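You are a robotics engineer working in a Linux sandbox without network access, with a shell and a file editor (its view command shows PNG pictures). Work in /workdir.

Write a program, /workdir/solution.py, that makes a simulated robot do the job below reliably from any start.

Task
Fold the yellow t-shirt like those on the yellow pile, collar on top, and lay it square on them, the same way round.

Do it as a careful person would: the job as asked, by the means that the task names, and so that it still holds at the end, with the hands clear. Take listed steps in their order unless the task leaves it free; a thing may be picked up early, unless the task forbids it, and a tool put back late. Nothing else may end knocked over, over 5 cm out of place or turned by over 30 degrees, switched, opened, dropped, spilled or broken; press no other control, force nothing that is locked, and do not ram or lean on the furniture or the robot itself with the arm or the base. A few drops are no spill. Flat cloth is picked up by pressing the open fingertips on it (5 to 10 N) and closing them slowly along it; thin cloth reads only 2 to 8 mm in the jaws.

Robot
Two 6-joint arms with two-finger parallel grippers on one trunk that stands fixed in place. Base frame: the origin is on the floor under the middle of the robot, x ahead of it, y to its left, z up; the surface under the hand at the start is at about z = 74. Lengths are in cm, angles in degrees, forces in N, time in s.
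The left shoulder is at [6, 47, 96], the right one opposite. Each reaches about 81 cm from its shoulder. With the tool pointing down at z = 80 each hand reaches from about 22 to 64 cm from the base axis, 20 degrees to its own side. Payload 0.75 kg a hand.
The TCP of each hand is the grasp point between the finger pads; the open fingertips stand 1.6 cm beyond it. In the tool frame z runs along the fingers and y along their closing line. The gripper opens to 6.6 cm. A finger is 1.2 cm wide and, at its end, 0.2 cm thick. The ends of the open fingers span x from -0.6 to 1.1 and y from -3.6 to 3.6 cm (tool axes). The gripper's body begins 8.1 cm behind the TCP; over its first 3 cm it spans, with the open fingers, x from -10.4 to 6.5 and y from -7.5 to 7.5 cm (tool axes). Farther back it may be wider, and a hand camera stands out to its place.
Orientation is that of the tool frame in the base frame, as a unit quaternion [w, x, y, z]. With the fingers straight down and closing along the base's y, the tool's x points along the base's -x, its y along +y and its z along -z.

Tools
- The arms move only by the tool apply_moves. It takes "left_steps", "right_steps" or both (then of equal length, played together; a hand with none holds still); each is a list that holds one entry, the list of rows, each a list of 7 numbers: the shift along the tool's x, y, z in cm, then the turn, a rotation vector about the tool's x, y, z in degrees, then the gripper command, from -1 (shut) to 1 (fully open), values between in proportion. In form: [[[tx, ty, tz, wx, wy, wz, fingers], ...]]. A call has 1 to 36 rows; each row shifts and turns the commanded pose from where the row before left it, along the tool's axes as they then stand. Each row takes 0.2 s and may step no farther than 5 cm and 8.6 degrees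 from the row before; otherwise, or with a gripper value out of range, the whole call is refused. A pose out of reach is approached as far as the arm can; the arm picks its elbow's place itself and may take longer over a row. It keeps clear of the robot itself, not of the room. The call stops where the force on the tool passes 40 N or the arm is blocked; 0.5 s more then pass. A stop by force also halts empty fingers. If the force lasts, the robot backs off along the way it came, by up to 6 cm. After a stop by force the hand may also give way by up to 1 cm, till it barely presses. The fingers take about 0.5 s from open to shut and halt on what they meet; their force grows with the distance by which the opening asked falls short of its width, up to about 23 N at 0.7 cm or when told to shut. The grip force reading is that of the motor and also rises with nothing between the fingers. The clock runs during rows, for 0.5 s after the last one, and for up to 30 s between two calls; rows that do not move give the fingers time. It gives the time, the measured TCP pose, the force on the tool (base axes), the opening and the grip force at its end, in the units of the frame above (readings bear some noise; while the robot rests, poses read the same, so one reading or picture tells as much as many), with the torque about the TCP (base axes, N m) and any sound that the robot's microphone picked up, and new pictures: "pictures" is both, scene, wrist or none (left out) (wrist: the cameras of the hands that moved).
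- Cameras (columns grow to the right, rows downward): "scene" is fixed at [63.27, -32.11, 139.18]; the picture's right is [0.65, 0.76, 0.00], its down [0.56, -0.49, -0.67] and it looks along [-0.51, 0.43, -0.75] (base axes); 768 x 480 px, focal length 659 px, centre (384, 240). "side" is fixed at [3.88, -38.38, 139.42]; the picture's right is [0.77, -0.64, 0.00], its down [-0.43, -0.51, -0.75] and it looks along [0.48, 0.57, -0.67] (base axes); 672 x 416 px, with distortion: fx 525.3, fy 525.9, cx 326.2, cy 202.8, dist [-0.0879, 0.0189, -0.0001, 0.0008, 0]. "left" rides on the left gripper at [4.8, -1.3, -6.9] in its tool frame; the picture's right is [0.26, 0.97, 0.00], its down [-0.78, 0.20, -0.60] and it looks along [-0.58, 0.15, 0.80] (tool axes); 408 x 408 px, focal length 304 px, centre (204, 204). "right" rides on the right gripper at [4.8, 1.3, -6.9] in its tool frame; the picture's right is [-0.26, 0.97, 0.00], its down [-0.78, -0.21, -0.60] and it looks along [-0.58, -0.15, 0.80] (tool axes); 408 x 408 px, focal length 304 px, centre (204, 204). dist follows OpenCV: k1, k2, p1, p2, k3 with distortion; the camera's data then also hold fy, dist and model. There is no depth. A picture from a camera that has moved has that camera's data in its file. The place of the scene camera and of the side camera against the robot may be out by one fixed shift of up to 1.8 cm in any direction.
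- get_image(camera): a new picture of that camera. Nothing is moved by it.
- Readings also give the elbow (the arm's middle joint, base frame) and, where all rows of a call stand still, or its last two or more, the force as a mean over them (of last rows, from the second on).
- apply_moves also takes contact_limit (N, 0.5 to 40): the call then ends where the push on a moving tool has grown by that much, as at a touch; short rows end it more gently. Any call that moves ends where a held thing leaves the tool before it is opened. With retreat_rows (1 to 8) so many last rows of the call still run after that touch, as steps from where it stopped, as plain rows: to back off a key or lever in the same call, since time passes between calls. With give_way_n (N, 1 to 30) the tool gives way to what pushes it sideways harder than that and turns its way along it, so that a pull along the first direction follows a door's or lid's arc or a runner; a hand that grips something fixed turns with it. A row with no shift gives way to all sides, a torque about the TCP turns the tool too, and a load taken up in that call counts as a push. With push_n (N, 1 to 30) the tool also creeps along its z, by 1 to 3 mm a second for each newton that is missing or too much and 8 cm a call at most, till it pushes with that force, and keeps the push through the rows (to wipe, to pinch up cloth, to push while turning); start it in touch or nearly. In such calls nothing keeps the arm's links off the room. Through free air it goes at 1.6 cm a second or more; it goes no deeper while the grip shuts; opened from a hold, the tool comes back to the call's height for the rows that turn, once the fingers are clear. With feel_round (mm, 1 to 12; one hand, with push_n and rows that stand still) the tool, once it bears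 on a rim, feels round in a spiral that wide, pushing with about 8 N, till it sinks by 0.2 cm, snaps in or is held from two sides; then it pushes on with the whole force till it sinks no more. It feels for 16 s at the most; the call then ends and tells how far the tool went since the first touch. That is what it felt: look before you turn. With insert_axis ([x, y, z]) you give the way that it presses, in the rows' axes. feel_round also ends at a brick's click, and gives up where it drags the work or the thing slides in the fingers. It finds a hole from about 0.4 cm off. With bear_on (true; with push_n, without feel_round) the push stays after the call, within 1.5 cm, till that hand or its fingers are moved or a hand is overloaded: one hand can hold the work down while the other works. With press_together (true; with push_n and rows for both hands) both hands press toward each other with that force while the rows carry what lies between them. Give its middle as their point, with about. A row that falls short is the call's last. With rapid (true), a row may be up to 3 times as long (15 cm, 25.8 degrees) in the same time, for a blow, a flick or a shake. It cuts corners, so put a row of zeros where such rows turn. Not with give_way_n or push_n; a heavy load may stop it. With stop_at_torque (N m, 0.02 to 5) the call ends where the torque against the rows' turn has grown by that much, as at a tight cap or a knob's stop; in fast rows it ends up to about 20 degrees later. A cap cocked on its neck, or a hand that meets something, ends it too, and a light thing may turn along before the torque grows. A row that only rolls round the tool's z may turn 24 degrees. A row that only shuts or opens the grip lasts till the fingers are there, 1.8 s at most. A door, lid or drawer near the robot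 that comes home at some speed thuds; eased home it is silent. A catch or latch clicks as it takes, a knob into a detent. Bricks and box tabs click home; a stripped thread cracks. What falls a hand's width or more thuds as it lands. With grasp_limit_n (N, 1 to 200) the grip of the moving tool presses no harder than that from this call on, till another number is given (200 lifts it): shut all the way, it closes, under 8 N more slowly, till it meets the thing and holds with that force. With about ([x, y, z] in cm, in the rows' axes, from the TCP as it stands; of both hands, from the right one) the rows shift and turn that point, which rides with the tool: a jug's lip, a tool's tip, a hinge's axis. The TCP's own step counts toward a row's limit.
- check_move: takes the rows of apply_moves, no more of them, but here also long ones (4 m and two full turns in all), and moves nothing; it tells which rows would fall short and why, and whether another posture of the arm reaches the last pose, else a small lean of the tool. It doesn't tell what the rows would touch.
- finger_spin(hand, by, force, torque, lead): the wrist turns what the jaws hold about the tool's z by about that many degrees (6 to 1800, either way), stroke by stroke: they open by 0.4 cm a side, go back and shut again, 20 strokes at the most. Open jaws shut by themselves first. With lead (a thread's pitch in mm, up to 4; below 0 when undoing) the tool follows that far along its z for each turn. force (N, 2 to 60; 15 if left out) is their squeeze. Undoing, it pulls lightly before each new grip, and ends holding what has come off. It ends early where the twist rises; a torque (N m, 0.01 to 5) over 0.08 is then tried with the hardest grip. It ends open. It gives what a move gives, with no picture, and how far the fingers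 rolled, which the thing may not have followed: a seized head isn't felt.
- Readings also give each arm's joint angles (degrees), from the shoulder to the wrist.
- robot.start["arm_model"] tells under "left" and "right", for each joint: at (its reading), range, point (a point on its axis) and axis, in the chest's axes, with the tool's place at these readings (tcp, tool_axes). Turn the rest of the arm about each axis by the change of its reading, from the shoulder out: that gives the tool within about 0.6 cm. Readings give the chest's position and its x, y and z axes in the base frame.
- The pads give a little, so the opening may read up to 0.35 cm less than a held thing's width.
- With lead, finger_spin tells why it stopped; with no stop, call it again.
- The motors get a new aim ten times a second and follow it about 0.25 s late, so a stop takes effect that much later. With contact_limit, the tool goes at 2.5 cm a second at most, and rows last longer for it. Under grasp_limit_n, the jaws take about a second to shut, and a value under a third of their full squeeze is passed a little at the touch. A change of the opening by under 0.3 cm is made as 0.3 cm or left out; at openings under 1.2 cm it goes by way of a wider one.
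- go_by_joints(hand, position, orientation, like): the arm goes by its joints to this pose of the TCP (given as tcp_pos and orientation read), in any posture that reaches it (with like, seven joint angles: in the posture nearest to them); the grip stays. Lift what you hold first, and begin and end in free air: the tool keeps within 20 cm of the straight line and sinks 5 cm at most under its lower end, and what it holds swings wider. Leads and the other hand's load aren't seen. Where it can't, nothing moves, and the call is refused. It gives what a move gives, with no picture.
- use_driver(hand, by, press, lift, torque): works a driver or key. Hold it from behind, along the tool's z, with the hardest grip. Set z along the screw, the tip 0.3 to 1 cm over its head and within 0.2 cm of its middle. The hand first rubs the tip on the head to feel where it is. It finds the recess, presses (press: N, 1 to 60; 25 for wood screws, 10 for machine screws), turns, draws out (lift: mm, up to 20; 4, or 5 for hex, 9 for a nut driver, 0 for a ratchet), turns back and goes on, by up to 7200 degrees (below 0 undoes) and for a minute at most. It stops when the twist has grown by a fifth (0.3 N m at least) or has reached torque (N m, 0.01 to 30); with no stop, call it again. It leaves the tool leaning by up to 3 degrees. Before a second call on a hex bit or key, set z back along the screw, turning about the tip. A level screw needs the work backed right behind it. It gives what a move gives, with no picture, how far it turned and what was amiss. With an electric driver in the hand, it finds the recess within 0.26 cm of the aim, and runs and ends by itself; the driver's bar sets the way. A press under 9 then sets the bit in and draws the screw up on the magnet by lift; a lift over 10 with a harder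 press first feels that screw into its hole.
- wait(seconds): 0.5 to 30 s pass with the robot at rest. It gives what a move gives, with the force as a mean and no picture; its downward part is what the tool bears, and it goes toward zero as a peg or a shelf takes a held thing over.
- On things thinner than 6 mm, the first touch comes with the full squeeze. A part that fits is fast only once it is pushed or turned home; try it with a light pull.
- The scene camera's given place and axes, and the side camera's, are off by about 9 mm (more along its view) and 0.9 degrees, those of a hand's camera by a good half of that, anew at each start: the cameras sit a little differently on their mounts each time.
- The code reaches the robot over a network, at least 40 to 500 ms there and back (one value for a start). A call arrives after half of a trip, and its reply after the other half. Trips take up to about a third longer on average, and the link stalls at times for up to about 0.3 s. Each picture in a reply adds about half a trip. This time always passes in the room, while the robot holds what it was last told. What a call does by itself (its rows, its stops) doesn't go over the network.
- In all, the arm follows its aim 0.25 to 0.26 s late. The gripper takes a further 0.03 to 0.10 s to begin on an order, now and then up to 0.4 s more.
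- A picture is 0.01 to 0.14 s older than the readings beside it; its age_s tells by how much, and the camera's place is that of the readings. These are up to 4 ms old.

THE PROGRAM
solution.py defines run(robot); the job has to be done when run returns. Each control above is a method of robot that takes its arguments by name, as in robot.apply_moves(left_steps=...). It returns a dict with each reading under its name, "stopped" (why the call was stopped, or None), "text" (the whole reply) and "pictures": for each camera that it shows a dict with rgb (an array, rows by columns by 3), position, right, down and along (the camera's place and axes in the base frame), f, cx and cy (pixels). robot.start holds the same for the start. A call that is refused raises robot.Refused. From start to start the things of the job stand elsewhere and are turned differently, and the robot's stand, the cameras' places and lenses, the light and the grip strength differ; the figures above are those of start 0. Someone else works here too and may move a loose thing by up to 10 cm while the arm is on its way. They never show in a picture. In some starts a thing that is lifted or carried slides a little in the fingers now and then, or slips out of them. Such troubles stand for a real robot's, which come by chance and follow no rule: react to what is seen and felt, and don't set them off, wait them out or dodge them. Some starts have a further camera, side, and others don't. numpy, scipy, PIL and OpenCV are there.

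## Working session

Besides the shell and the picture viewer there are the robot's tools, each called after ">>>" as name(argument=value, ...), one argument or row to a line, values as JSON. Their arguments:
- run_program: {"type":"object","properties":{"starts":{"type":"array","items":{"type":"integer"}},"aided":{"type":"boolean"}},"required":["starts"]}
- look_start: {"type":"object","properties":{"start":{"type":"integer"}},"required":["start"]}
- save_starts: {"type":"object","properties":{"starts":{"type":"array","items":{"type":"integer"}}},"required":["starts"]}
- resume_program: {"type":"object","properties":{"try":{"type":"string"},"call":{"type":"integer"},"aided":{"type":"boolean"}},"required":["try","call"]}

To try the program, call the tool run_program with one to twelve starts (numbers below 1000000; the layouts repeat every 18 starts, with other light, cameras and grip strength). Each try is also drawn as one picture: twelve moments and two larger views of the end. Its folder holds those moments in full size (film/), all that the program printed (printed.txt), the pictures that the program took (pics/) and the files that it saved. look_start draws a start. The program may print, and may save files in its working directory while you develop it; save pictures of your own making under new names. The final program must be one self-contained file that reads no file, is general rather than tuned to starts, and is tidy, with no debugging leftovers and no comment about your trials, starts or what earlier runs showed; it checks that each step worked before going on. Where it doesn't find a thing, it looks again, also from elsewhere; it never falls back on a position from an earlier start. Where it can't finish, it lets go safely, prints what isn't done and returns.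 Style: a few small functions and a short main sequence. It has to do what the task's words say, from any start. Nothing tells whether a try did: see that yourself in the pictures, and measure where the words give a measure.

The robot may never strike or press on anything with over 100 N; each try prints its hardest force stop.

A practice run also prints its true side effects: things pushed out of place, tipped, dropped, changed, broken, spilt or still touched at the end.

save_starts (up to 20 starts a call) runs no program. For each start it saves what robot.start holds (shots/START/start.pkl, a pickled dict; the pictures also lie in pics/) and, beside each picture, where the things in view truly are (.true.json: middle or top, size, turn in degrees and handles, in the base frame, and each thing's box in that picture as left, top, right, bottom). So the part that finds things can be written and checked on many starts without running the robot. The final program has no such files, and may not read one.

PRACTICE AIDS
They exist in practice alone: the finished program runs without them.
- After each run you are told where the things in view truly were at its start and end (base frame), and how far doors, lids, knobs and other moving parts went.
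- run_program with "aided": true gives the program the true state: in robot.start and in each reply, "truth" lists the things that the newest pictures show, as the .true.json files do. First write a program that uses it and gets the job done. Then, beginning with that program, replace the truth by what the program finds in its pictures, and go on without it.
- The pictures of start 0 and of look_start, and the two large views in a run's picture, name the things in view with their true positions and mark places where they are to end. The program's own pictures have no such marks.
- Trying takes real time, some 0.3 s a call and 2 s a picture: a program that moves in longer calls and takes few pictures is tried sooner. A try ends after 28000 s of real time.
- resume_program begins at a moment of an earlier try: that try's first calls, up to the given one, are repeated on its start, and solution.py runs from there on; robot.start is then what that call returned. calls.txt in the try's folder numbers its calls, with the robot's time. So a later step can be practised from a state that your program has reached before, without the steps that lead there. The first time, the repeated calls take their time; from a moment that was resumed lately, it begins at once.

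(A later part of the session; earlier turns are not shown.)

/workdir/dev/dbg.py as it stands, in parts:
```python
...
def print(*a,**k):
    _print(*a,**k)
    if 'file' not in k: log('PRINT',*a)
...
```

>>> run_program(
  starts=[169,170,171,172,173,174,175,176,177,178,179,180],
)

```text
start 169: the program ran to its end; ended at 382 s after 147 calls; force stops 0; side effects: none; picture: runs/040_start169/film.png
truly, at the start (base frame, cm): yellow t-shirt middle [41.7, 2.0, 74.2], its own corners (two of the hem, then the upper outer ends) [[65.7, -13.5, 74.2], [63.9, 19.8, 74.2], [28.9, 26.6, 74.3], [31.5, -23.8, 74.3]], the middle of its top edge [21.4, 0.9, 74.2], 100% lying open; letter cube middle [26.1, 37.8, 75.6], turned -86.0 degrees; round bead middle [30.5, 40.2, 75.7], turned -74.0 degrees; beadable pen middle [40.8, 45.0, 83.0], turned -90.0 degrees; letter cube middle [26.1, 42.6, 75.6], turned -90.0 degrees; end ball middle [30.5, 45.0, 75.7], turned -90.0 degrees; pin board middle [28.3, 45.0, 74.7], turned -90.0 degrees; letter cube middle [26.1, 47.4, 75.6], turned -94.0 degrees; round bead middle [30.5, 49.8, 75.7], turned -82.0 degrees; letter cube middle [26.1, 52.2, 75.6], turned -98.0 degrees; folded yellow t-shirt middle [46.0, -45.0, 77.1], turned -71.0 degrees; folded yellow t-shirt middle [46.2, -45.5, 75.0], turned -74.0 degrees
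truly, at the end (base frame, cm): yellow t-shirt middle [45.3, -45.2, 79.4], its own corners (two of the hem, then the upper outer ends) [[47.4, -37.5, 79.6], [51.8, -47.9, 80.0], [49.6, -40.9, 80.6], [51.7, -45.8, 80.3]], the middle of its top edge [55.2, -42.6, 78.6], 27% lying open; folded yellow t-shirt middle [46.2, -47.3, 77.1], turned -74.0 degrees; letter cube middle [26.1, 37.8, 75.6], turned -86.0 degrees; round bead middle [30.5, 40.2, 75.7], turned -74.0 degrees; folded yellow t-shirt middle [47.5, -44.7, 75.0], turned -76.0 degrees; beadable pen middle [40.8, 45.0, 83.0], turned -90.0 degrees

start 170: the program ran to its end; ended at 451 s after 152 calls; force stops 0; side effects: none; picture: runs/040_start170/film.png
truly, at the start (base frame, cm): yellow t-shirt middle [41.7, 2.0, 74.2], its own corners (two of the hem, then the upper outer ends) [[65.7, -13.5, 74.2], [63.9, 19.8, 74.2], [28.9, 26.6, 74.3], [31.5, -23.8, 74.3]], the middle of its top edge [21.4, 0.9, 74.2], 100% lying open; letter cube middle [26.1, 37.8, 75.6], turned -86.0 degrees; round bead middle [30.5, 40.2, 75.7], turned -74.0 degrees; beadable pen middle [40.8, 45.0, 83.0], turned -90.0 degrees; letter cube middle [26.1, 42.6, 75.6], turned -90.0 degrees; end ball middle [30.5, 45.0, 75.7], turned -90.0 degrees; pin board middle [28.3, 45.0, 74.7], turned -90.0 degrees; letter cube middle [26.1, 47.4, 75.6], turned -94.0 degrees; round bead middle [30.5, 49.8, 75.7], turned -82.0 degrees; letter cube middle [26.1, 52.2, 75.6], turned -98.0 degrees
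truly, at the end (base frame, cm): yellow t-shirt middle [38.2, -41.6, 79.7], its own corners (two of the hem, then the upper outer ends) [[45.1, -42.0, 79.9], [44.0, -46.8, 79.5], [43.5, -40.7, 80.2], [39.3, -48.3, 79.8]], the middle of its top edge [48.5, -44.3, 78.7], 25% lying open; folded yellow t-shirt middle [38.4, -41.6, 77.1], turned -113.0 degrees; letter cube middle [26.1, 37.8, 75.6], turned -86.0 degrees; folded yellow t-shirt middle [39.8, -41.4, 75.0], turned -115.0 degrees; round bead middle [30.5, 40.2, 75.7], turned -74.0 degrees; beadable pen middle [40.8, 45.0, 83.0], turned -90.0 degrees; letter cube middle [26.1, 42.6, 75.6], turned -90.0 degrees

start 171: the program ran to its end; ended at 458 s after 174 calls; force stops 0; side effects: none; picture: runs/040_start171/film.png
truly, at the start (base frame, cm): yellow t-shirt middle [41.7, 2.0, 74.2], its own corners (two of the hem, then the upper outer ends) [[65.7, -13.4, 74.2], [63.9, 19.8, 74.2], [28.9, 26.6, 74.3], [31.5, -23.8, 74.3]], the middle of its top edge [21.4, 0.9, 74.2], 100% lying open; letter cube middle [26.1, 37.8, 75.6], turned -86.0 degrees; pin board middle [28.3, 45.0, 74.7], turned -90.0 degrees
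truly, at the end (base frame, cm): yellow t-shirt middle [43.8, -42.0, 79.4], its own corners (two of the hem, then the upper outer ends) [[54.7, -38.2, 78.8], [51.2, -46.2, 78.5], [48.7, -41.1, 80.1], [49.1, -45.5, 78.9]], the middle of its top edge [54.2, -44.9, 78.3], 29% lying open; folded yellow t-shirt middle [43.7, -44.3, 77.1], turned -108.0 degrees; letter cube middle [26.1, 37.8, 75.6], turned -86.0 degrees

start 172: the program ran to its end; ended at 379 s after 135 calls; force stops 0; side effects: none; picture: runs/040_start172/film.png
truly, at the start (base frame, cm): yellow t-shirt middle [41.7, 2.0, 74.2], its own corners (two of the hem, then the upper outer ends) [[65.7, -13.5, 74.2], [63.9, 19.8, 74.2], [28.9, 26.6, 74.3], [31.5, -23.8, 74.3]], the middle of its top edge [21.4, 0.9, 74.2], 100% lying open; letter cube middle [26.1, 37.8, 75.6], turned -86.0 degrees; round bead middle [30.5, 40.2, 75.7], turned -74.0 degrees; beadable pen middle [40.8, 45.0, 83.0], turned -90.0 degrees; letter cube middle [26.1, 42.6, 75.6], turned -90.0 degrees; end ball middle [30.5, 45.0, 75.7], turned -90.0 degrees; pin board middle [28.3, 45.0, 74.7], turned -90.0 degrees; letter cube middle [26.1, 47.4, 75.6], turned -94.0 degrees; round bead middle [30.5, 49.8, 75.7], turned -82.0 degrees; letter cube middle [26.1, 52.2, 75.6], turned -98.0 degrees
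truly, at the end (base frame, cm): yellow t-shirt middle [36.8, -44.2, 79.4], its own corners (two of the hem, then the upper outer ends) [[42.8, -42.6, 80.0], [40.8, -48.7, 79.0], [42.1, -41.0, 80.6], [41.9, -49.5, 79.1]], the middle of its top edge [47.9, -45.6, 78.3], 28% lying open; folded yellow t-shirt middle [37.6, -44.7, 77.1], turned -105.0 degrees; folded yellow t-shirt middle [38.3, -44.3, 75.0], turned -105.0 degrees; letter cube middle [26.1, 37.8, 75.6], turned -86.0 degrees; round bead middle [30.5, 40.2, 75.7], turned -74.0 degrees; beadable pen middle [40.8, 45.0, 83.0], turned -90.0 degrees

start 173: the program ran to its end; ended at 421 s after 178 calls; force stops 0; side effects: none; picture: runs/040_start173/film.png
truly, at the start (base frame, cm): yellow t-shirt middle [46.7, -8.0, 74.2], its own corners (two of the hem, then the upper outer ends) [[70.7, -23.4, 74.2], [68.9, 9.8, 74.2], [33.9, 16.6, 74.3], [36.5, -33.8, 74.3]], the middle of its top edge [26.4, -9.1, 74.2], 100% lying open; letter cube middle [31.1, 27.8, 75.6], turned -86.0 degrees; round bead middle [35.5, 30.2, 75.7], turned -74.0 degrees; folded yellow t-shirt middle [58.3, -47.7, 77.1], turned -89.0 degrees; letter cube middle [31.1, 32.6, 75.6], turned -90.0 degrees; beadable pen middle [45.8, 35.0, 83.0], turned -90.0 degrees; folded yellow t-shirt middle [58.2, -48.5, 75.0], turned -91.0 degrees; end ball middle [35.5, 35.0, 75.7], turned -90.0 degrees; pin board middle [33.3, 35.0, 74.7], turned -90.0 degrees; letter cube middle [31.1, 37.4, 75.6], turned -94.0 degrees; round bead middle [35.5, 39.8, 75.7], turned -82.0 degrees; letter cube middle [31.1, 42.2, 75.6], turned -98.0 degrees
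truly, at the end (base frame, cm): yellow t-shirt middle [57.8, -47.4, 79.5], its own corners (two of the hem, then the upper outer ends) [[63.6, -41.1, 79.2], [61.1, -53.0, 79.1], [60.3, -43.6, 79.7], [63.4, -51.5, 80.1]], the middle of its top edge [68.3, -46.3, 78.6], 26% lying open; letter cube middle [31.1, 27.8, 75.6], turned -86.0 degrees; letter cube middle [31.1, 32.6, 75.6], turned -90.0 degrees; round bead middle [35.5, 30.2, 75.7], turned -74.0 degrees; beadable pen middle [45.8, 35.0, 83.0], turned -90.0 degrees; end ball middle [35.5, 35.0, 75.7], turned -90.0 degrees; letter cube middle [31.1, 37.4, 75.6], turned -94.0 degrees; pin board middle [33.3, 35.0, 74.7], turned -90.0 degrees; round bead middle [35.5, 39.8, 75.7], turned -82.0 degrees
A move was cut short: stopped in row 1 (right hand): the force on the tool changed by as much as was asked; the commanded pose now lies on the row's line, as far along as the tool got

start 174: the program ran to its end; ended at 328 s after 135 calls; force stops 0; side effects: none; picture: runs/040_start174/film.png
truly, at the start (base frame, cm): yellow t-shirt middle [41.7, 2.0, 74.2], its own corners (two of the hem, then the upper outer ends) [[65.7, -13.5, 74.2], [63.9, 19.8, 74.2], [28.9, 26.6, 74.3], [31.5, -23.8, 74.3]], the middle of its top edge [21.4, 0.9, 74.2], 100% lying open; beadable pen middle [40.8, 45.0, 83.0], turned -90.0 degrees; letter cube middle [26.1, 37.8, 75.6], turned -86.0 degrees; round bead middle [30.5, 40.2, 75.7], turned -74.0 degrees; folded yellow t-shirt middle [41.6, -41.2, 77.1], turned -82.0 degrees; pin board middle [28.3, 45.0, 74.7], turned -90.0 degrees; folded yellow t-shirt middle [41.8, -41.4, 75.0], turned -84.0 degrees
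truly, at the end (base frame, cm): yellow t-shirt middle [40.4, -40.6, 79.5], its own corners (two of the hem, then the upper outer ends) [[45.9, -38.6, 79.3], [47.5, -39.8, 79.0], [44.3, -35.2, 79.7], [41.2, -41.3, 80.6]], the middle of its top edge [52.0, -38.1, 78.1], 26% lying open; folded yellow t-shirt middle [40.7, -41.0, 77.1], turned -81.0 degrees; letter cube middle [26.1, 37.8, 75.6], turned -86.0 degrees; beadable pen middle [40.8, 45.0, 83.0], turned -90.0 degrees; folded yellow t-shirt middle [41.8, -40.0, 75.0], turned -81.0 degrees

start 175: the program ran to its end; ended at 381 s after 147 calls; force stops 0; side effects: none; picture: runs/040_start175/film.png
truly, at the start (base frame, cm): yellow t-shirt middle [41.7, 2.0, 74.2], its own corners (two of the hem, then the upper outer ends) [[65.7, -13.5, 74.2], [63.9, 19.8, 74.2], [28.9, 26.6, 74.3], [31.5, -23.8, 74.3]], the middle of its top edge [21.4, 0.9, 74.2], 100% lying open; beadable pen middle [40.8, 45.0, 83.0], turned -90.0 degrees; round bead middle [30.5, 40.2, 75.7], turned -74.0 degrees; letter cube middle [26.1, 37.8, 75.6], turned -86.0 degrees; end ball middle [30.5, 45.0, 75.7], turned -90.0 degrees; pin board middle [28.3, 45.0, 74.7], turned -90.0 degrees; round bead middle [30.5, 49.8, 75.7], turned -82.0 degrees; folded yellow t-shirt middle [35.8, -37.7, 77.1], turned -58.0 degrees; folded yellow t-shirt middle [36.1, -38.9, 75.0], turned -61.0 degrees; leaflet middle [74.2, 41.5, 87.3], turned -90.0 degrees
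truly, at the end (base frame, cm): yellow t-shirt middle [34.4, -37.6, 79.4], its own corners (two of the hem, then the upper outer ends) [[40.6, -29.4, 79.5], [39.0, -40.2, 79.1], [36.0, -31.2, 79.5], [42.1, -40.1, 80.3]], the middle of its top edge [44.7, -33.5, 78.3], 28% lying open; folded yellow t-shirt middle [35.3, -37.5, 77.1], turned -69.0 degrees; folded yellow t-shirt middle [35.9, -37.7, 75.0], turned -69.0 degrees; letter cube middle [26.1, 37.8, 75.6], turned -86.0 degrees; round bead middle [30.5, 40.2, 75.7], turned -74.0 degrees; beadable pen middle [40.8, 45.0, 83.0], turned -90.0 degrees

start 176: the program ran to its end; ended at 316 s after 132 calls; force stops 0; side effects: none; picture: runs/040_start176/film.png
truly, at the start (base frame, cm): yellow t-shirt middle [41.7, 2.0, 74.2], its own corners (two of the hem, then the upper outer ends) [[65.7, -13.5, 74.2], [63.9, 19.8, 74.2], [28.9, 26.6, 74.3], [31.5, -23.8, 74.3]], the middle of its top edge [21.4, 0.9, 74.2], 100% lying open; letter cube middle [26.1, 37.8, 75.6], turned -86.0 degrees; round bead middle [30.5, 40.2, 75.7], turned -74.0 degrees; beadable pen middle [40.8, 45.0, 83.0], turned -90.0 degrees; letter cube middle [26.1, 42.6, 75.6], turned -90.0 degrees; end ball middle [30.5, 45.0, 75.7], turned -90.0 degrees; pin board middle [28.3, 45.0, 74.7], turned -90.0 degrees; folded yellow t-shirt middle [37.1, -38.7, 77.1], turned -88.0 degrees
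truly, at the end (base frame, cm): yellow t-shirt middle [35.0, -38.2, 79.5], its own corners (two of the hem, then the upper outer ends) [[40.4, -35.4, 79.9], [42.5, -39.4, 80.1], [39.0, -31.8, 79.7], [37.3, -37.8, 80.4]], the middle of its top edge [46.8, -38.5, 78.3], 27% lying open; folded yellow t-shirt middle [36.7, -38.2, 77.1], turned -85.0 degrees; folded yellow t-shirt middle [37.6, -37.5, 75.0], turned -86.0 degrees; letter cube middle [26.1, 37.8, 75.6], turned -86.0 degrees; round bead middle [30.5, 40.2, 75.7], turned -74.0 degrees; beadable pen middle [40.8, 45.0, 83.0], turned -90.0 degrees

start 177: the program ran to its end; ended at 409 s after 166 calls; force stops 0; side effects: none; picture: runs/040_start177/film.png
truly, at the start (base frame, cm): yellow t-shirt middle [41.7, 2.0, 74.2], its own corners (two of the hem, then the upper outer ends) [[65.7, -13.4, 74.2], [63.9, 19.8, 74.2], [28.9, 26.6, 74.3], [31.5, -23.8, 74.3]], the middle of its top edge [21.4, 0.9, 74.2], 100% lying open; folded yellow t-shirt middle [51.7, -41.6, 77.1], turned -113.0 degrees; folded yellow t-shirt middle [51.2, -41.9, 75.0], turned -115.0 degrees; letter cube middle [26.1, 37.8, 75.6], turned -86.0 degrees; round bead middle [30.5, 40.2, 75.7], turned -74.0 degrees; beadable pen middle [40.8, 45.0, 83.0], turned -90.0 degrees; letter cube middle [26.1, 42.6, 75.6], turned -90.0 degrees; end ball middle [30.5, 45.0, 75.7], turned -90.0 degrees; pin board middle [28.3, 45.0, 74.7], turned -90.0 degrees
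truly, at the end (base frame, cm): yellow t-shirt middle [49.4, -40.1, 79.5], its own corners (two of the hem, then the upper outer ends) [[58.6, -41.2, 79.0], [55.4, -44.3, 79.6], [54.5, -39.5, 79.5], [53.1, -37.6, 80.3]], the middle of its top edge [59.2, -45.1, 78.3], 27% lying open; letter cube middle [26.1, 37.8, 75.6], turned -86.0 degrees; round bead middle [30.5, 40.2, 75.7], turned -74.0 degrees; beadable pen middle [40.8, 45.0, 83.0], turned -90.0 degrees; letter cube middle [26.1, 42.6, 75.6], turned -90.0 degrees

start 178: the program ran to its end; ended at 407 s after 152 calls; force stops 0; side effects: none; picture: runs/040_start178/film.png
truly, at the start (base frame, cm): yellow t-shirt middle [41.7, -3.0, 74.2], its own corners (two of the hem, then the upper outer ends) [[65.7, -18.5, 74.2], [63.9, 14.8, 74.2], [28.9, 21.6, 74.3], [31.5, -28.8, 74.3]], the middle of its top edge [21.4, -4.1, 74.2], 100% lying open; letter cube middle [26.1, 32.8, 75.6], turned -86.0 degrees; round bead middle [30.5, 35.2, 75.7], turned -74.0 degrees; beadable pen middle [40.8, 40.0, 83.0], turned -90.0 degrees; letter cube middle [26.1, 37.6, 75.6], turned -90.0 degrees; end ball middle [30.5, 40.0, 75.7], turned -90.0 degrees; pin board middle [28.3, 40.0, 74.7], turned -90.0 degrees; folded yellow t-shirt middle [39.0, -47.8, 77.1], turned -103.0 degrees; letter cube middle [26.1, 42.4, 75.6], turned -94.0 degrees; folded yellow t-shirt middle [38.6, -48.8, 75.0], turned -106.0 degrees; round bead middle [30.5, 44.8, 75.7], turned -82.0 degrees; letter cube middle [26.1, 47.2, 75.6], turned -98.0 degrees
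truly, at the end (base frame, cm): yellow t-shirt middle [37.0, -47.8, 79.6], its own corners (two of the hem, then the upper outer ends) [[43.3, -45.9, 79.8], [38.5, -52.8, 79.2], [41.8, -45.4, 80.2], [40.6, -54.7, 80.2]], the middle of its top edge [47.9, -50.7, 78.3], 27% lying open; folded yellow t-shirt middle [38.9, -47.8, 77.1], turned -101.0 degrees; letter cube middle [26.1, 32.8, 75.6], turned -86.0 degrees; beadable pen middle [40.8, 40.0, 83.0], turned -90.0 degrees; round bead middle [30.5, 35.2, 75.7], turned -74.0 degrees; folded yellow t-shirt middle [38.9, -47.9, 75.0], turned -102.0 degrees; letter cube middle [26.1, 37.6, 75.6], turned -90.0 degrees; end ball middle [30.5, 40.0, 75.7], turned -90.0 degrees; letter cube middle [26.1, 42.4, 75.6], turned -94.0 degrees

start 179: the program ran to its end; ended at 365 s after 142 calls; force stops 0; side effects: none; picture: runs/040_start179/film.png
truly, at the start (base frame, cm): yellow t-shirt middle [41.7, -3.0, 74.2], its own corners (two of the hem, then the upper outer ends) [[65.7, -18.5, 74.2], [63.9, 14.8, 74.2], [28.9, 21.6, 74.3], [31.5, -28.8, 74.3]], the middle of its top edge [21.4, -4.1, 74.2], 100% lying open; folded yellow t-shirt middle [36.3, -45.0, 77.1], turned -118.0 degrees; folded yellow t-shirt middle [35.6, -45.2, 75.0], turned -120.0 degrees; letter cube middle [26.1, 32.8, 75.6], turned -86.0 degrees; round bead middle [30.5, 35.2, 75.7], turned -74.0 degrees; beadable pen middle [40.8, 40.0, 83.0], turned -90.0 degrees; letter cube middle [26.1, 37.6, 75.6], turned -90.0 degrees; end ball middle [30.5, 40.0, 75.7], turned -90.0 degrees; pin board middle [28.3, 40.0, 74.7], turned -90.0 degrees; letter cube middle [26.1, 42.4, 75.6], turned -94.0 degrees; round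 bead middle [30.5, 44.8, 75.7], turned -82.0 degrees; letter cube middle [26.1, 47.2, 75.6], turned -98.0 degrees
truly, at the end (base frame, cm): yellow t-shirt middle [34.3, -44.4, 79.5], its own corners (two of the hem, then the upper outer ends) [[38.7, -44.6, 79.2], [38.5, -52.9, 79.1], [39.0, -45.3, 80.4], [37.4, -45.2, 80.6]], the middle of its top edge [44.9, -48.8, 78.3], 29% lying open; folded yellow t-shirt middle [35.9, -43.9, 77.1], turned -114.0 degrees; letter cube middle [26.1, 32.8, 75.6], turned -86.0 degrees; beadable pen middle [40.8, 40.0, 83.0], turned -90.0 degrees; round bead middle [30.5, 35.2, 75.7], turned -74.0 degrees; folded yellow t-shirt middle [36.0, -43.3, 75.0], turned -116.0 degrees; letter cube middle [26.1, 37.6, 75.6], turned -90.0 degrees; end ball middle [30.5, 40.0, 75.7], turned -90.0 degrees

start 180: the program ran to its end; ended at 400 s after 164 calls; force stops 0; side effects: none; picture: runs/040_start180/film.png
truly, at the start (base frame, cm): yellow t-shirt middle [42.2, -7.2, 74.2], its own corners (two of the hem, then the upper outer ends) [[66.1, -22.8, 74.2], [64.6, 10.4, 74.2], [29.6, 17.4, 74.3], [31.9, -33.0, 74.3]], the middle of its top edge [21.9, -8.2, 74.2], 100% lying open; folded yellow t-shirt middle [37.2, -45.5, 77.1], turned -57.0 degrees; letter cube middle [26.1, 32.8, 75.6], turned -86.0 degrees; folded yellow t-shirt middle [37.5, -46.6, 75.0], turned -59.0 degrees; beadable pen middle [40.8, 40.0, 83.0], turned -90.0 degrees; letter cube middle [26.1, 37.6, 75.6], turned -90.0 degrees; end ball middle [30.5, 40.0, 75.7], turned -90.0 degrees; pin board middle [28.3, 40.0, 74.7], turned -90.0 degrees; letter cube middle [26.1, 42.4, 75.6], turned -94.0 degrees; round bead middle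 [30.5, 44.8, 75.7], turned -82.0 degrees
truly, at the end (base frame, cm): yellow t-shirt middle [35.0, -46.0, 79.4], its own corners (two of the hem, then the upper outer ends) [[37.1, -37.4, 80.2], [46.1, -49.7, 79.6], [37.0, -40.5, 80.1], [37.8, -45.3, 80.0]], the middle of its top edge [44.2, -38.8, 78.3], 28% lying open; folded yellow t-shirt middle [35.2, -45.5, 77.1], turned -60.0 degrees; letter cube middle [26.1, 32.8, 75.6], turned -86.0 degrees; beadable pen middle [40.8, 40.0, 83.0], turned -90.0 degrees; letter cube middle [26.1, 37.6, 75.6], turned -90.0 degrees; folded yellow t-shirt middle [35.7, -46.4, 75.0], turned -66.0 degrees; end ball middle [30.5, 40.0, 75.7], turned -90.0 degrees; letter cube middle [26.1, 42.4, 75.6], turned -94.0 degrees; pin board middle [28.3, 40.0, 74.7], turned -90.0 degrees
A move was cut short: stopped in row 1 (left hand): the force on the tool changed by as much as was asked; the commanded pose now lies on the row's line, as far along as the tool got
```

```bash
cd /workdir && python3 dev/last.py 040 169,170,171,172,173,174 && cp /tmp/a.png /tmp/a1.png && python3 dev/last.py 040 175,176,177,178,179,180 && cp /tmp/a.png /tmp/a2.png; cat dev/last.py; ls runs/040_start169 runs/040_start169/film
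```

```text
# last.py run starts [n]: crop of the last right-hand picture (n-th from the end)
import sys,glob,cv2,numpy as np
ims=[]; n=int(sys.argv[3]) if len(sys.argv)>3 else 1
for s in sys.argv[2].split(','):
    f=sorted(glob.glob(f'/workdir/runs/{sys.argv[1]}_start{s}/pics/*right.png'))[-n]; im=cv2.imread(f)
    b,g,r=cv2.GaussianBlur(im,(0,0),2).astype(float).transpose(2,0,1); m=((np.minimum(r,g)-b)/(np.minimum(r,g)+6)>.5)&(r>60)&(g>.6*r)
    k,lab,st,c=cv2.connectedComponentsWithStats(m.astype(np.uint8)); i=1+st[1:,4].argmax(); x,y,w,h=st[i,:4]
    S=1.45; o=cv2.warpAffine(im,np.array([[S,0,158-S*(x+w/2)],[0,S,158-S*(y+h/2)]]),(316,316),flags=cv2.INTER_CUBIC)
    o=np.clip(o*(200/np.median(r[lab==i])),0,255).astype(np.uint8); cv2.putText(o,s,(2,14),0,.55,(0,0,255),2); ims.append(o)
ims+=[np.zeros_like(ims[0])]*(-len(ims)%6)
cv2.imwrite('/tmp/a.png',np.vstack([np.hstack(ims[i:i+6]) for i in range(0,len(ims),6)]))
runs/040_start169:
calls.txt
film
film.png
pics
printed.txt
solution.py

runs/040_start169/film:
00_0s.png
01_17s.png
02_50s.png
03_71s.png
04_92s.png
05_115s.png
06_147s.png
07_182s.png
08_215s.png
09_256s.png
10_325s.png
11_382s.png
```

View /tmp/a1.png

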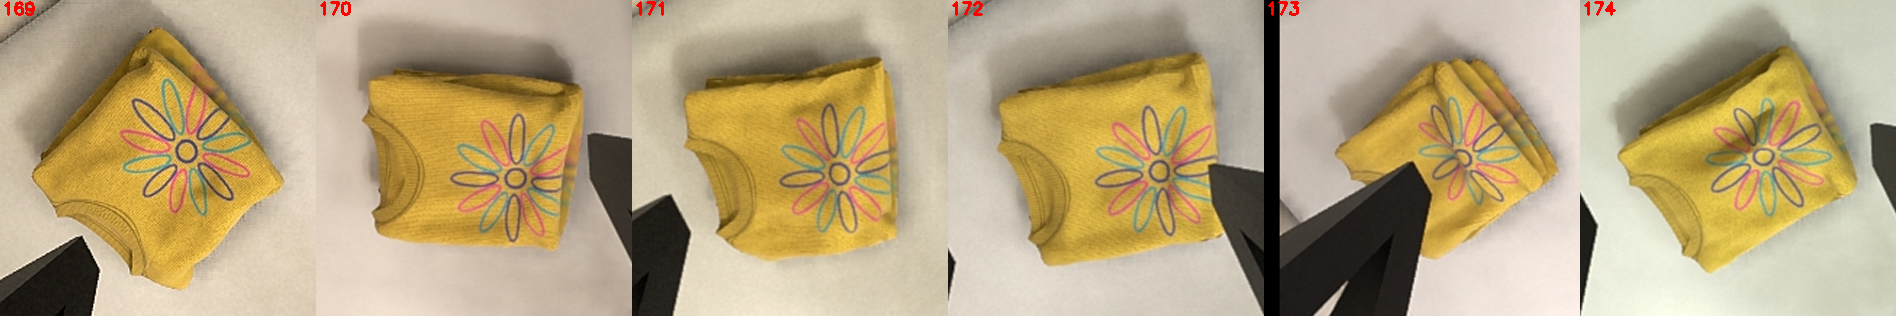

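View /tmp/a2.png

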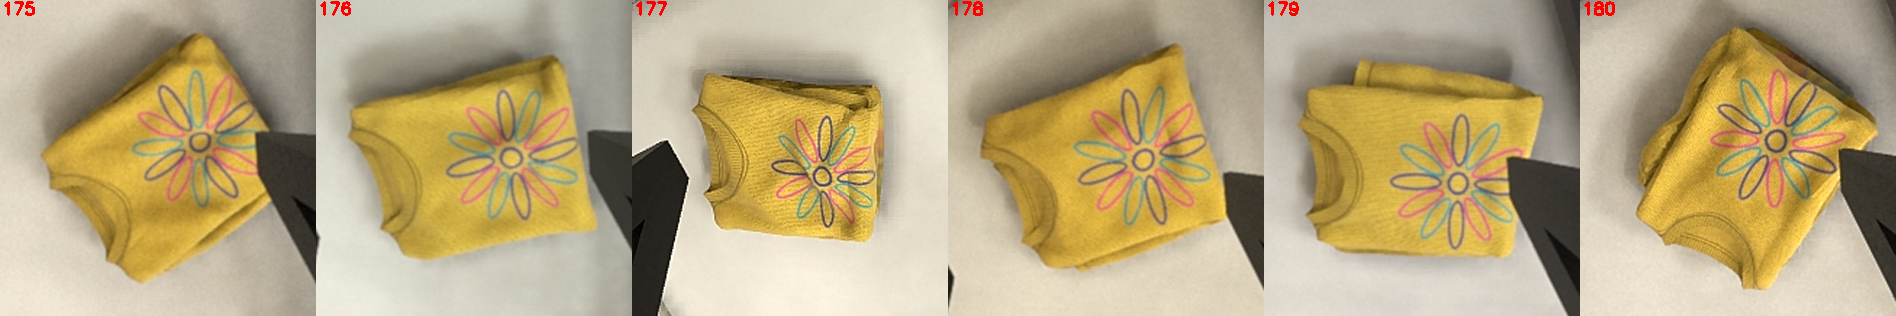

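```bash
cd /workdir && cat > dev/judge40.py <<'E'
import numpy as np
D={169:((45.3,-45.2),[(47.4,-37.5),(51.8,-47.9),(49.6,-40.9),(51.7,-45.8)],(55.2,-42.6),(46.2,-47.3,-74),(47.5,-44.7,-76)),
170:((38.2,-41.6),[(45.1,-42.0),(44.0,-46.8),(43.5,-40.7),(39.3,-48.3)],(48.5,-44.3),(38.4,-41.6,-113),(39.8,-41.4,-115)),
171:((43.8,-42.0),[(54.7,-38.2),(51.2,-46.2),(48.7,-41.1),(49.1,-45.5)],(54.2,-44.9),(43.7,-44.3,-108),None),
172:((36.8,-44.2),[(42.8,-42.6),(40.8,-48.7),(42.1,-41.0),(41.9,-49.5)],(47.9,-45.6),(37.6,-44.7,-105),(38.3,-44.3,-105)),
174:((40.4,-40.6),[(45.9,-38.6),(47.5,-39.8),(44.3,-35.2),(41.2,-41.3)],(52.0,-38.1),(40.7,-41.0,-81),(41.8,-40.0,-81)),
175:((34.4,-37.6),[(40.6,-29.4),(39.0,-40.2),(36.0,-31.2),(42.1,-40.1)],(44.7,-33.5),(35.3,-37.5,-69),(35.9,-37.7,-69)),
176:((35.0,-38.2),[(40.4,-35.4),(42.5,-39.4),(39.0,-31.8),(37.3,-37.8)],(46.8,-38.5),(36.7,-38.2,-85),(37.6,-37.5,-86)),
178:((37.0,-47.8),[(43.3,-45.9),(38.5,-52.8),(41.8,-45.4),(40.6,-54.7)],(47.9,-50.7),(38.9,-47.8,-101),(38.9,-47.9,-102)),
179:((34.3,-44.4),[(38.7,-44.6),(38.5,-52.9),(39.0,-45.3),(37.4,-45.2)],(44.9,-48.8),(35.9,-43.9,-114),(36.0,-43.3,-116)),
180:((35.0,-46.0),[(37.1,-37.4),(46.1,-49.7),(37.0,-40.5),(37.8,-45.3)],(44.2,-38.8),(35.2,-45.5,-60),(35.7,-46.4,-66))}
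c=lambda p:p[0]+1j*p[1]
f=lambda z:'(%5.1f,%5.1f)'%(z.real,z.imag)
for s,(m,cs,n,t,b) in D.items():
    L=lambda p:(c(p)-c(t))/np.exp(1j*np.radians(t[2]+90))
    print(s,'mid',f(L(m)),'neck',f(L(n)),'corners',*[f(L(p)) for p in cs],'lower',f(L(b)) if b else '')
E
python3 dev/judge40.py; cat runs/040_start17*/printed.txt runs/040_start180/printed.txt; sed -n 338,705p solution.py
```

```text
169 mid ( -0.3,  2.3) neck (  9.9,  2.0) corners (  3.9,  9.1) (  5.2, -2.1) (  5.0,  5.2) (  5.7, -0.1) lower (  2.0,  2.1)
170 mid ( -0.2, -0.1) neck ( 10.4,  1.5) corners (  6.3,  2.2) (  7.2, -2.6) (  4.3,  2.8) (  3.4, -5.8) lower (  1.2,  0.7)
171 mid ( -0.6,  2.2) neck ( 10.2,  2.7) corners (  8.6,  9.2) (  7.7,  0.5) (  3.8,  4.6) (  5.5,  0.5) lower 
172 mid ( -0.9,  0.3) neck ( 10.2,  1.8) corners (  4.5,  3.4) (  4.1, -3.0) (  3.4,  4.7) (  5.4, -3.5) lower (  0.6,  0.6)
174 mid ( -0.2,  0.4) neck ( 11.6,  1.1) corners (  5.5,  1.6) (  6.9,  0.1) (  4.5,  5.2) (  0.4, -0.4) lower (  1.2,  0.8)
175 mid ( -0.9,  0.2) neck ( 10.2,  0.4) corners (  7.9,  5.7) (  2.5, -3.8) (  2.9,  5.6) (  5.4, -4.9) lower (  0.5, -0.4)
176 mid ( -1.7,  0.1) neck ( 10.0, -1.2) corners (  3.9,  2.5) (  5.7, -1.7) (  2.8,  6.2) (  0.6,  0.3) lower (  1.0,  0.6)
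178 mid ( -1.9, -0.4) neck (  9.4, -1.1) corners (  4.0,  2.7) (  0.6, -5.0) (  2.4,  2.9) (  3.0, -6.4) lower (  0.0, -0.1)
179 mid ( -1.3, -1.1) neck ( 10.2, -0.8) corners (  2.8,  0.5) (  6.0, -7.2) (  3.4, -0.0) (  1.9, -0.6) lower ( -0.2,  0.6)
180 mid ( -0.4, -0.3) neck ( 11.1,  1.3) corners (  5.7,  6.1) (  7.3, -9.1) (  4.1,  3.4) (  2.4, -1.1) lower ( -0.0, -1.0)
A move was cut short: stopped in row 1 (right hand): the force on the tool changed by as much as was asked; the commanded pose now lies on the row's line, as far along as the tool got
A move was cut short: stopped in row 1 (left hand): the force on the tool changed by as much as was asked; the commanded pose now lies on the row's line, as far along as the tool got
        return (place + ray * ((z - place[2]) / np.minimum(ray[:, 2:], -0.05)))[:, :2] @ [1, 1j]


def swung(error, degrees):
    """A camera's errors of place and direction, once its arm has swung about the shoulder."""
    return Rot.from_euler("z", degrees, degrees=True).apply(error.reshape(2, 3)).ravel()


def calibrate(views, z=TABLE + 0.3):
    """Correct the cameras until they agree on the outline of the flat shirt. Gives what is left, in pixels."""
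    if not all(view.blobs for view in views):
        return np.inf
    blobs = [max(view.blobs, key=cv2.contourArea) for view in views]
    fields = [distance_field(filled(view.yellow.shape, [blob])) for view, blob in zip(views, blobs)]
    edges = []
    for view, blob, field in zip(views, blobs, fields):
        edge = blob[::2, 0] @ [1, 1j]
        edge = edge[sample(view.hidden, edge) == 0]
        normal = sample(np.gradient(field, axis=1), edge) + 1j * sample(np.gradient(field, axis=0), edge)
        edges.append(edge - normal * sample(field, edge))
    pairs = [(a, b) for a in range(len(views)) for b in range(len(views)) if a != b]

    def across(errors, images):
        for view, error in zip(views, errors.reshape(-1, 6)):
            view.error = error
        return np.concatenate([sample(images[b], views[b].pixel(views[a].point(edges[a], z), z)) for a, b in pairs])

    def misfit(errors, seen, soft):
        gaps = across(errors, fields)[seen] / soft
        return np.r_[0.5 * gaps / np.hypot(1, gaps / 3), errors / np.tile([0.5, 0.5, 0.5, 3, 3, 3], len(views))]

    errors = np.zeros(6 * len(views))
    for soft in (20, 10, 10, 5, 2, 1, 1):
        seen = across(errors, [view.hidden for view in views]) == 0
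        errors = least_squares(misfit, errors, args=(seen, soft), max_nfev=20).x
    return np.percentile(abs(across(errors, fields)[seen]), 80)


class Shape:
    """A patch of yellow cloth as seen from above: its cells, and the points of its edge that are in plain sight."""

    def __init__(self, outline, seen):
        self.mask = filled(GRID.shape, [outline])
        self.cells = GRID[self.mask]
        columns, rows = outline[:, 0].T
        self.edge = GRID[rows, columns][~grow(~seen, 2)[rows, columns]]
        self.area, self.middle = len(self.cells) * CELL ** 2, self.cells.mean()
        self.field = distance_field(self.mask) * CELL

    def outside(self, at):
        return on_grid(self.field, at) + CELL / 2

    def breadth(self, direction):
        return np.ptp(np.percentile((self.cells / direction).imag, (0.3, 99.7)))


def from_above(views, heights):
    """The cells that are yellow in every view that shows them, at each of these heights, and those shown at all."""
    yellow, seen = np.ones(GRID.shape, bool), np.zeros(GRID.shape, bool)
    for view in views:
        for z in heights:
            pixel = view.pixel(GRID, z)
            shown = sample(view.hidden, pixel) == 0
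            yellow &= ~shown | (sample(view.yellow, pixel) > 0.5)
            seen |= shown
    return yellow & seen, seen


def shapes(views, heights):
    yellow, seen = from_above(views, heights)
    return [Shape(outline, seen) for outline in contours(grow(~grow(~yellow, 2), 2), 120 / CELL ** 2)]


class Frame:
    """A place and a direction on the table, or arrays of them."""

    def __init__(self, origin, direction):
        self.origin, self.direction = origin, direction

    def __getitem__(self, index):
        return Frame(*(a[index] for a in np.broadcast_arrays(self.origin, self.direction)))

    def near(self, other, distance, degrees):
        return abs(self.origin - other.origin) < distance and abs(angle(self.direction / other.direction)) < degrees

    def world(self, local):
        return self.origin + self.direction * local

    def local(self, world):
        return (world - self.origin) / self.direction

    def fitted(self, points, outside, keep=lambda local: slice(None)):
        """The frame nearby in which the kept points lie on the edge of a model."""
        frame = self
        for soft in (3, 1, 0.4):
            local = frame.local(points)[keep(frame.local(points))]
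            pivot = local.mean()

            def moved(x):
                return Frame(frame.world(pivot + x[0] + 1j * x[1] - pivot * unit(x[2])), frame.direction * unit(x[2]))

            frame = moved(least_squares(lambda x: outside(moved(x).local(frame.world(local))), np.zeros(3),
                                        loss="cauchy", f_scale=soft, max_nfev=30).x)
        return frame


class Pattern:
    """The flat shirt in its own frame: from the middle of the neck, real toward the hem."""

    def __init__(self, shape):
        def lopsided(x):
            axis = Frame(shape.middle + 1j * unit(x[0]) * x[1], unit(x[0]))
            return shape.outside(axis.world(axis.local(shape.edge).conj()))

        turn = min(range(0, 180, 3), key=lambda a: abs(lopsided((a, 0))).mean())
        turn, shift = least_squares(lopsided, (turn, 0.1), diff_step=1e-3, loss="cauchy", f_scale=0.5).x
        axis = Frame(shape.middle + 1j * unit(turn) * shift, unit(turn))
        local = axis.local(shape.cells)
        if local.real[abs(local.imag).argmax()] > 0:
            axis, local = Frame(axis.origin, -axis.direction), -local
        top = local.real[abs(local.imag) < 1].min()
        self.shape, self.frame = shape, Frame(axis.world(top), axis.direction)
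        self.length = local.real[abs(local.imag) < 5].max() - top
        self.shoulder = local.real[abs(abs(local.imag) - PILE_WIDTH / 2) < 0.5].min() - top
        self.half_span = abs(local.imag).max()

    def outside(self, local):
        return np.minimum(*(self.shape.outside(self.frame.world(p)) for p in (local, local.conj())))

    def locate(self, shape):
        """The frame of the flat shirt. Should it have a pleat, the half that is folded first counts."""
        frames = [Frame(shape.middle - self.frame.local(self.shape.middle) * d, d) for d in unit(np.arange(0, 360, 5))]
        rough = min(frames, key=lambda frame: abs(self.outside(frame.local(shape.edge))).mean())
        return rough.fitted(shape.edge, self.outside).fitted(shape.edge, self.outside, lambda local: local.imag < 6)

    def locate_by_half(self, shape, frame):
        """The frame of the shirt, found by the half that still lies flat."""
        local = frame.local(shape.cells)
        rough = Frame(frame.world(local.real.max() - self.length + 1j * (local.imag.max() - self.half_span)), frame.direction)
        return rough.fitted(shape.edge, self.outside, lambda local: local.imag > -5)


class Strip:
    """The shirt with its sides folded under: a frame on its middle line at the neck, real toward the hem."""

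    def __init__(self, cells, toward=-1, part=(4, 40)):
        (x, y), size, turn = cv2.minAreaRect(np.c_[cells.real, cells.imag].astype(np.float32))
        direction = unit(turn + 90 * np.argmax(size))
        self.frame = Frame(x + 1j * y, direction * np.copysign(1, (direction / toward).real))
        for _ in range(2):
            local = self.frame.local(cells)
            along = local.real[abs(local.imag) < 1.5]
            self.length = np.ptp(along)
            stations = np.arange(part[0], min(part[1], self.length - 2))
            if len(stations) < 5:
                raise Trouble("the shirt has crumpled")
            sides = np.array([np.percentile(local.imag[abs(local.real - along.min() - u) < 0.5], (0, 100)) for u in stations])
            slope, offset = theilslopes(sides.mean(1), stations, method="joint")[:2]
            self.frame = Frame(self.frame.world(along.min() + 1j * offset), self.frame.direction * unit(angle(1 + 1j * slope)))
            self.width = np.median(np.ptp(sides, axis=1))

    def across(self, u):
        """The frame at this distance from the neck, real toward the neck."""
        return Frame(self.frame.world(u), -self.frame.direction)


def match_pile(views, guess, top, sweep=45):
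    """The frame near a guess in which a box of the pile's size is yellow inside and not outside, and how well."""
    yellow, seen = from_above(views, [TABLE + 1, top - 0.3])
    image = cv2.GaussianBlur(np.where(seen, yellow - 0.5, 0), (0, 0), 1.25 / CELL)
    normal, along = np.repeat([1, 1j, -1, -1j], 9), np.tile(np.linspace(-0.85, 0.85, 9), 4)
    edge = normal * (1 + 1j * along)
    edge = (edge.real * (PILE_LENGTH - 0.7) + 1j * edge.imag * (PILE_WIDTH - 1.2)) / 2  # its rim is rounded
    x, y, turn = (a.reshape(-1, 1) for a in np.meshgrid(*[np.linspace(-1, 1, 15)] * 3))
    for reach, sweep in ((12, sweep), (3, 15), (1, 4)):
        frames = Frame(guess.origin + reach * (x + 1j * y), guess.direction * unit(sweep * turn))
        scores = (on_grid(image, frames.world(edge - 1.5 * normal)) - on_grid(image, frames.world(edge + 1.5 * normal))).mean(1)
        guess = frames[scores.argmax(), 0]
    return guess, scores.max()


def toward_collar(view, pile):
    """The pile's frame with real toward the collar, which is the end away from the print."""
    local = np.arange(-9, 9.1, 0.2)[:, None] + 1j * np.arange(-6, 6.1, 0.2)
    pixel = view.pixel(pile.world(local), PILE_TOP)
    shown = sample(view.hidden, pixel) == 0
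    hue = sample(view.hue, pixel)[shown]
    printed = np.average(local.real[shown], weights=(hue - np.median(hue)) ** 2 + 1e-9)
    return Frame(pile.origin, -pile.direction if printed > 1.5 else pile.direction)


class Eyes:
    """Looks through the hands' cameras from fixed poses, where their errors stay the same."""

    def __init__(self, arms):
        self.arms = arms
        self.errors = {name: np.zeros(6) for name in LOOK}

    def views(self, names, swing=0, grips=(1,)):
        """Views from the named poses, swung about the shoulders. Shut fingers hide another part than open ones."""
        hands = {name: "left" if name == "left" else "right" for name in names}
        spots = {}
        for name, hand in hands.items():
            x, y, z, yaw, tilt, lean, _ = LOOK[name]
            spots[hand] = pose(SHOULDER[hand] + (x + 1j * y - SHOULDER[hand]) * unit(swing), z, yaw + swing, tilt, lean)
        self.arms.rise(spots)
        views = []
        for grip in grips:
            self.arms.go({hand: [change(p, grip=grip)] for hand, p in spots.items()}, hold=3, pictures="wrist")
            views += [View(self.arms.reply["pictures"][hand], swung(self.errors[name], swing)) for name, hand in hands.items()]
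        return views

    def search(self, thing, names, swing=0, grips=(1,)):
        """Views from the usual place and then, as long as more are asked for, from beside it."""
        for attempt in tries(f"{thing} is not to be seen"):
            yield self.views(names, swing + (0, 10, -10)[attempt], grips)

    def first_look(self):
        """Calibrate the cameras and the wrists on the flat shirt, and take its pattern."""
        for attempt in tries("no flat yellow shirt is to be seen"):
            swing = (0, 10, -10)[attempt]
            views = self.views(["pile"], swing) + self.views(HANDS, swing)
            if calibrate(views) < 4 and (found := shapes(views[1:], [TABLE + 0.3])):
                break
        self.errors = {name: swung(view.error, -swing) for name, view in zip(("pile", *HANDS), views)}
        for hand in HANDS:
            axes = wrist_axes(hand, np.array(LOOK[hand], float))
            self.arms.wrist_offsets[hand] = np.linalg.solve(axes.T, self.errors[hand][3:])
        return Pattern(max(found, key=lambda shape: shape.area))

    def cloth(self, grips=(1,)):
        for views in self.search("the shirt", HANDS, grips=grips):
            if found := [shape for shape in shapes(views, [TABLE + 0.6]) if abs(shape.middle.imag) < 25]:
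                return max(found, key=lambda shape: shape.area)

    def first_pile(self):
        for views in self.search("the pile", ["pile"], -10):
            for shape in sorted(shapes(views, [TABLE + 1, PILE_TOP - 0.3]), key=lambda shape: -shape.area):
                pile, score = match_pile(views, Frame(shape.middle, 1), PILE_TOP, 90)
                if score > 0.4 and pile.origin.imag < -20:
                    return toward_collar(views[0], pile)

    def pile(self, guess, top, grips=(1,)):
        """The pile's frame, and the views that show it."""
        swing = np.clip(angle(guess.origin - SHOULDER["right"]) - 18, -18, 0)
        names, swing = (HANDS, 0) if guess.origin.imag > -27 else (["pile"], swing)
        for views in self.search("the pile", names, swing, grips):
            pile, score = match_pile(views, guess, top)
            if score > 0.3:
                return pile, views


# ---------------------------------------------------------------- handling the shirt

def slide(arms, ways, z, depth):
    """Press the fingertips on the cloth and slide it along the hands' ways.

    The hands are sent to the height z, but not more than a depth below where they meet the cloth.
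    """
    arms.hover({hand: change(way[0], z=max(z + 0.6, TABLE + 0.5)) for hand, way in ways.items()})
    arms.follow({hand: [change(way[0], z=z)] for hand, way in ways.items()}, step=0.8, hold=1)
    heights = {hand: max(z, arms.reading(hand, way[0])[Z] - depth) for hand, way in ways.items()}
    arms.follow({hand: [change(p, z=heights[hand]) for p in way] for hand, way in ways.items()}, step=2.5, hold=1)
    arms.rise(z=TABLE + 6)


def turn_cloth(arms, shirt, goal, spots, z, depth):
    """Slide the cloth by two of its own points from one frame to another, keeping it taut between them."""
    middle, turn = np.mean(spots), angle(goal.direction / shirt.direction)
    shift = goal.world(middle) - shirt.world(middle)
    frames = [Frame(shirt.world(middle) + shift * t, shirt.direction * unit(turn * t)) for t in np.linspace(0, 1, 13)]
    spread = 1 + np.minimum(1, np.linspace(0, 3, 13)) * 0.35 / abs(spots[0] - middle)
    tracks = [np.array([f.world((spot - middle) * k) for f, k in zip(frames, spread)]) for spot in spots]
    ways = {}
    for hand, track in zip(HANDS, sorted(tracks, key=lambda track: -track.imag.mean())):
        outward = track - SHOULDER[hand]
        far = abs(outward).argmax()
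        twist = turn * (np.arange(13) - far) / 12
        yaw = easy_yaw(hand, angle(outward[far]) + twist[6]) - twist[6]
        for share in (1, 0.8, 0.6, 0.4, 0.2):
            ways[hand] = [within_reach(hand, pose(at, TABLE + 0.5, yaw + share * a, grip=2 * share - 1))
                          for at, a in zip(track, twist)]
            if max(stretch(hand, p) for p in ways[hand]) < REACH + 0.8:
                break
    slide(arms, ways, z, depth)


def fold_side(arms, pattern, shirt, side):
    """Lift the shirt along a fold line till its side hangs free, and lay it down with the side beneath."""
    outward, along = 1j * side * shirt.direction, shirt.direction
    offsets, pinch_lean, lean = ((10.1, 8.1), 14, 28) if side > 0 else ((7.3, 7.9), -10, -10)
    spots = {hand: pose(shirt.world(u + 1j * side * v), TABLE + 0.3, angle(along * SIDE[hand]), lean=pinch_lean, grip=0)
             for hand, u, v in zip(HANDS, (pattern.shoulder + 3.5, pattern.length - 2.4), offsets)}

    def ways(points):
        def crest(hand, inward, height, tilt, grip=-1):
            return change(spots[hand], -inward * outward - 0.5 * SIDE[hand] * along, z=TABLE + height,
                          tilt=-side * SIDE[hand] * tilt, lean=lean, grip=grip)
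        return {hand: [crest(hand, *point) for point in points] for hand in HANDS}

    up = [(1.8, 6, 9), (5.5, 12.2, 19), (9.5, 16.3, 27), (14, 18.5, 32), (14, 18.5, 32)]
    down = [(11, 16, 32), (4, 8, 30), (0.5, 4, 24), (-1.5, 1.3, 14)]
    spots = arms.pinch(spots, 7, TWO_LAYERS)
    arms.follow(ways(up + down), step=2.2, hold=1)
    arms.release(ways([(-1.5, 1.4, 14, -0.3), (-3, 4.3, 9, -0.3), (-1.5, 12, 0, 0)]))


class Crest:
    """Both hands on the strip near its two edges, on a line across it."""

    def __init__(self, arms, offset, splay=0):
        self.arms, self.splay = arms, splay
        self.offsets = {hand: SIDE[hand] * offset for hand in HANDS}
        self.lean = 22.5 + 5 * max(0, 7.4 - offset)  # keeps the hands' bodies apart
        self.skew = 0  # how far the left hand stands ahead of the line, and the right one behind it

    def spread(self, by):
        self.offsets = {hand: offset + SIDE[hand] * by for hand, offset in self.offsets.items()}

    def poses(self, frame, forward, z, tilt=0, grip=-1):
        return {hand: within_reach(hand, pose(frame.world(forward + side * self.skew + 1j * self.offsets[hand]), z,
                                              angle(frame.direction) - side * (90 - self.splay), -side * tilt, self.lean, grip))
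                for hand, side in SIDE.items()}

    def ways(self, frame, floor, points):
        poses = [self.poses(frame, forward, floor + z, *rest) for forward, z, *rest in points]
        return {hand: [both[hand] for both in poses] for hand in HANDS}

    def clear(self, frame, forward):
        """A place in the frame, moved forward if need be till the hands keep clear of the robot."""
        return forward + max(0, 21 - min(p[X] for p in self.poses(frame, forward, PILE_TOP).values()))

    def take(self, frame):
        """Pinch the strip on the line, and draw it taut between the hands."""
        spots = self.arms.pinch(self.poses(frame, 0, TABLE + 1, 0, 0.55), 9, FOUR_LAYERS)
        held = {hand: p + self.arms.aim[hand] - self.arms.trued(hand, p) for hand, p in spots.items()}
        offsets = {hand: frame.local(p[X] + 1j * p[Y]).imag for hand, p in held.items()}
        self.lean += 2 * (self.offsets["left"] - self.offsets["right"] - offsets["left"] + offsets["right"])
        self.offsets = offsets
        self.spread(0.5)

    def follow(self, frame, floor, points, **options):
        self.arms.follow(self.ways(frame, floor, points), **options)

    def release(self, frame, floor, forward, z, tilt, away):
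        self.arms.release(self.ways(frame, floor, [(forward, z + 0.1, tilt, -0.2), (forward + away, z + 3, tilt, -0.2),
                                                   (forward + away, 12, tilt, -0.2)]))


def shove(arms, strip):
    """Slide the strip lengthwise away from the robot. Its drag draws the hands together, so they spread."""
    crest, start = Crest(arms, max(5.8, strip.width / 2 - 2.3), SPLAY), strip.across(19.5)
    shift = NECK_X - 19.5 - start.origin
    shift = shift.real + 1j * np.clip(shift.imag, -2, 2)
    turn = np.clip(-angle(start.direction), -6, 6)
    poses = []
    for t in np.linspace(0, 1, 7):
        poses.append(crest.poses(Frame(start.origin + shift * t, start.direction * unit(turn * t)), 0, TABLE + 0.3, 0, 0))
        crest.spread(0.4 if t == 0 else 0.12)
    slide(arms, {hand: [both[hand] for both in poses] for hand in HANDS}, TABLE + 0.3, 0.5)


def tuck(arms, strip):
    """Lift the strip near its hem till the hem hangs free, and lay it down with the hem beneath."""
    line, crest = strip.across(strip.length - TUCK), Crest(arms, max(5.9, strip.width / 2 - 2.2))
    crest.take(line)
    crest.follow(line, TABLE, [(1, 4, -10), (11.3, 14.8, -32)], step=2, hold=1)
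    crest.follow(line, TABLE, [(9, 9.5, -32), (4.5, 5.7, -25), (1, 3.2, -15), (-0.5, 1.8, -5)], step=2, hold=1)
```

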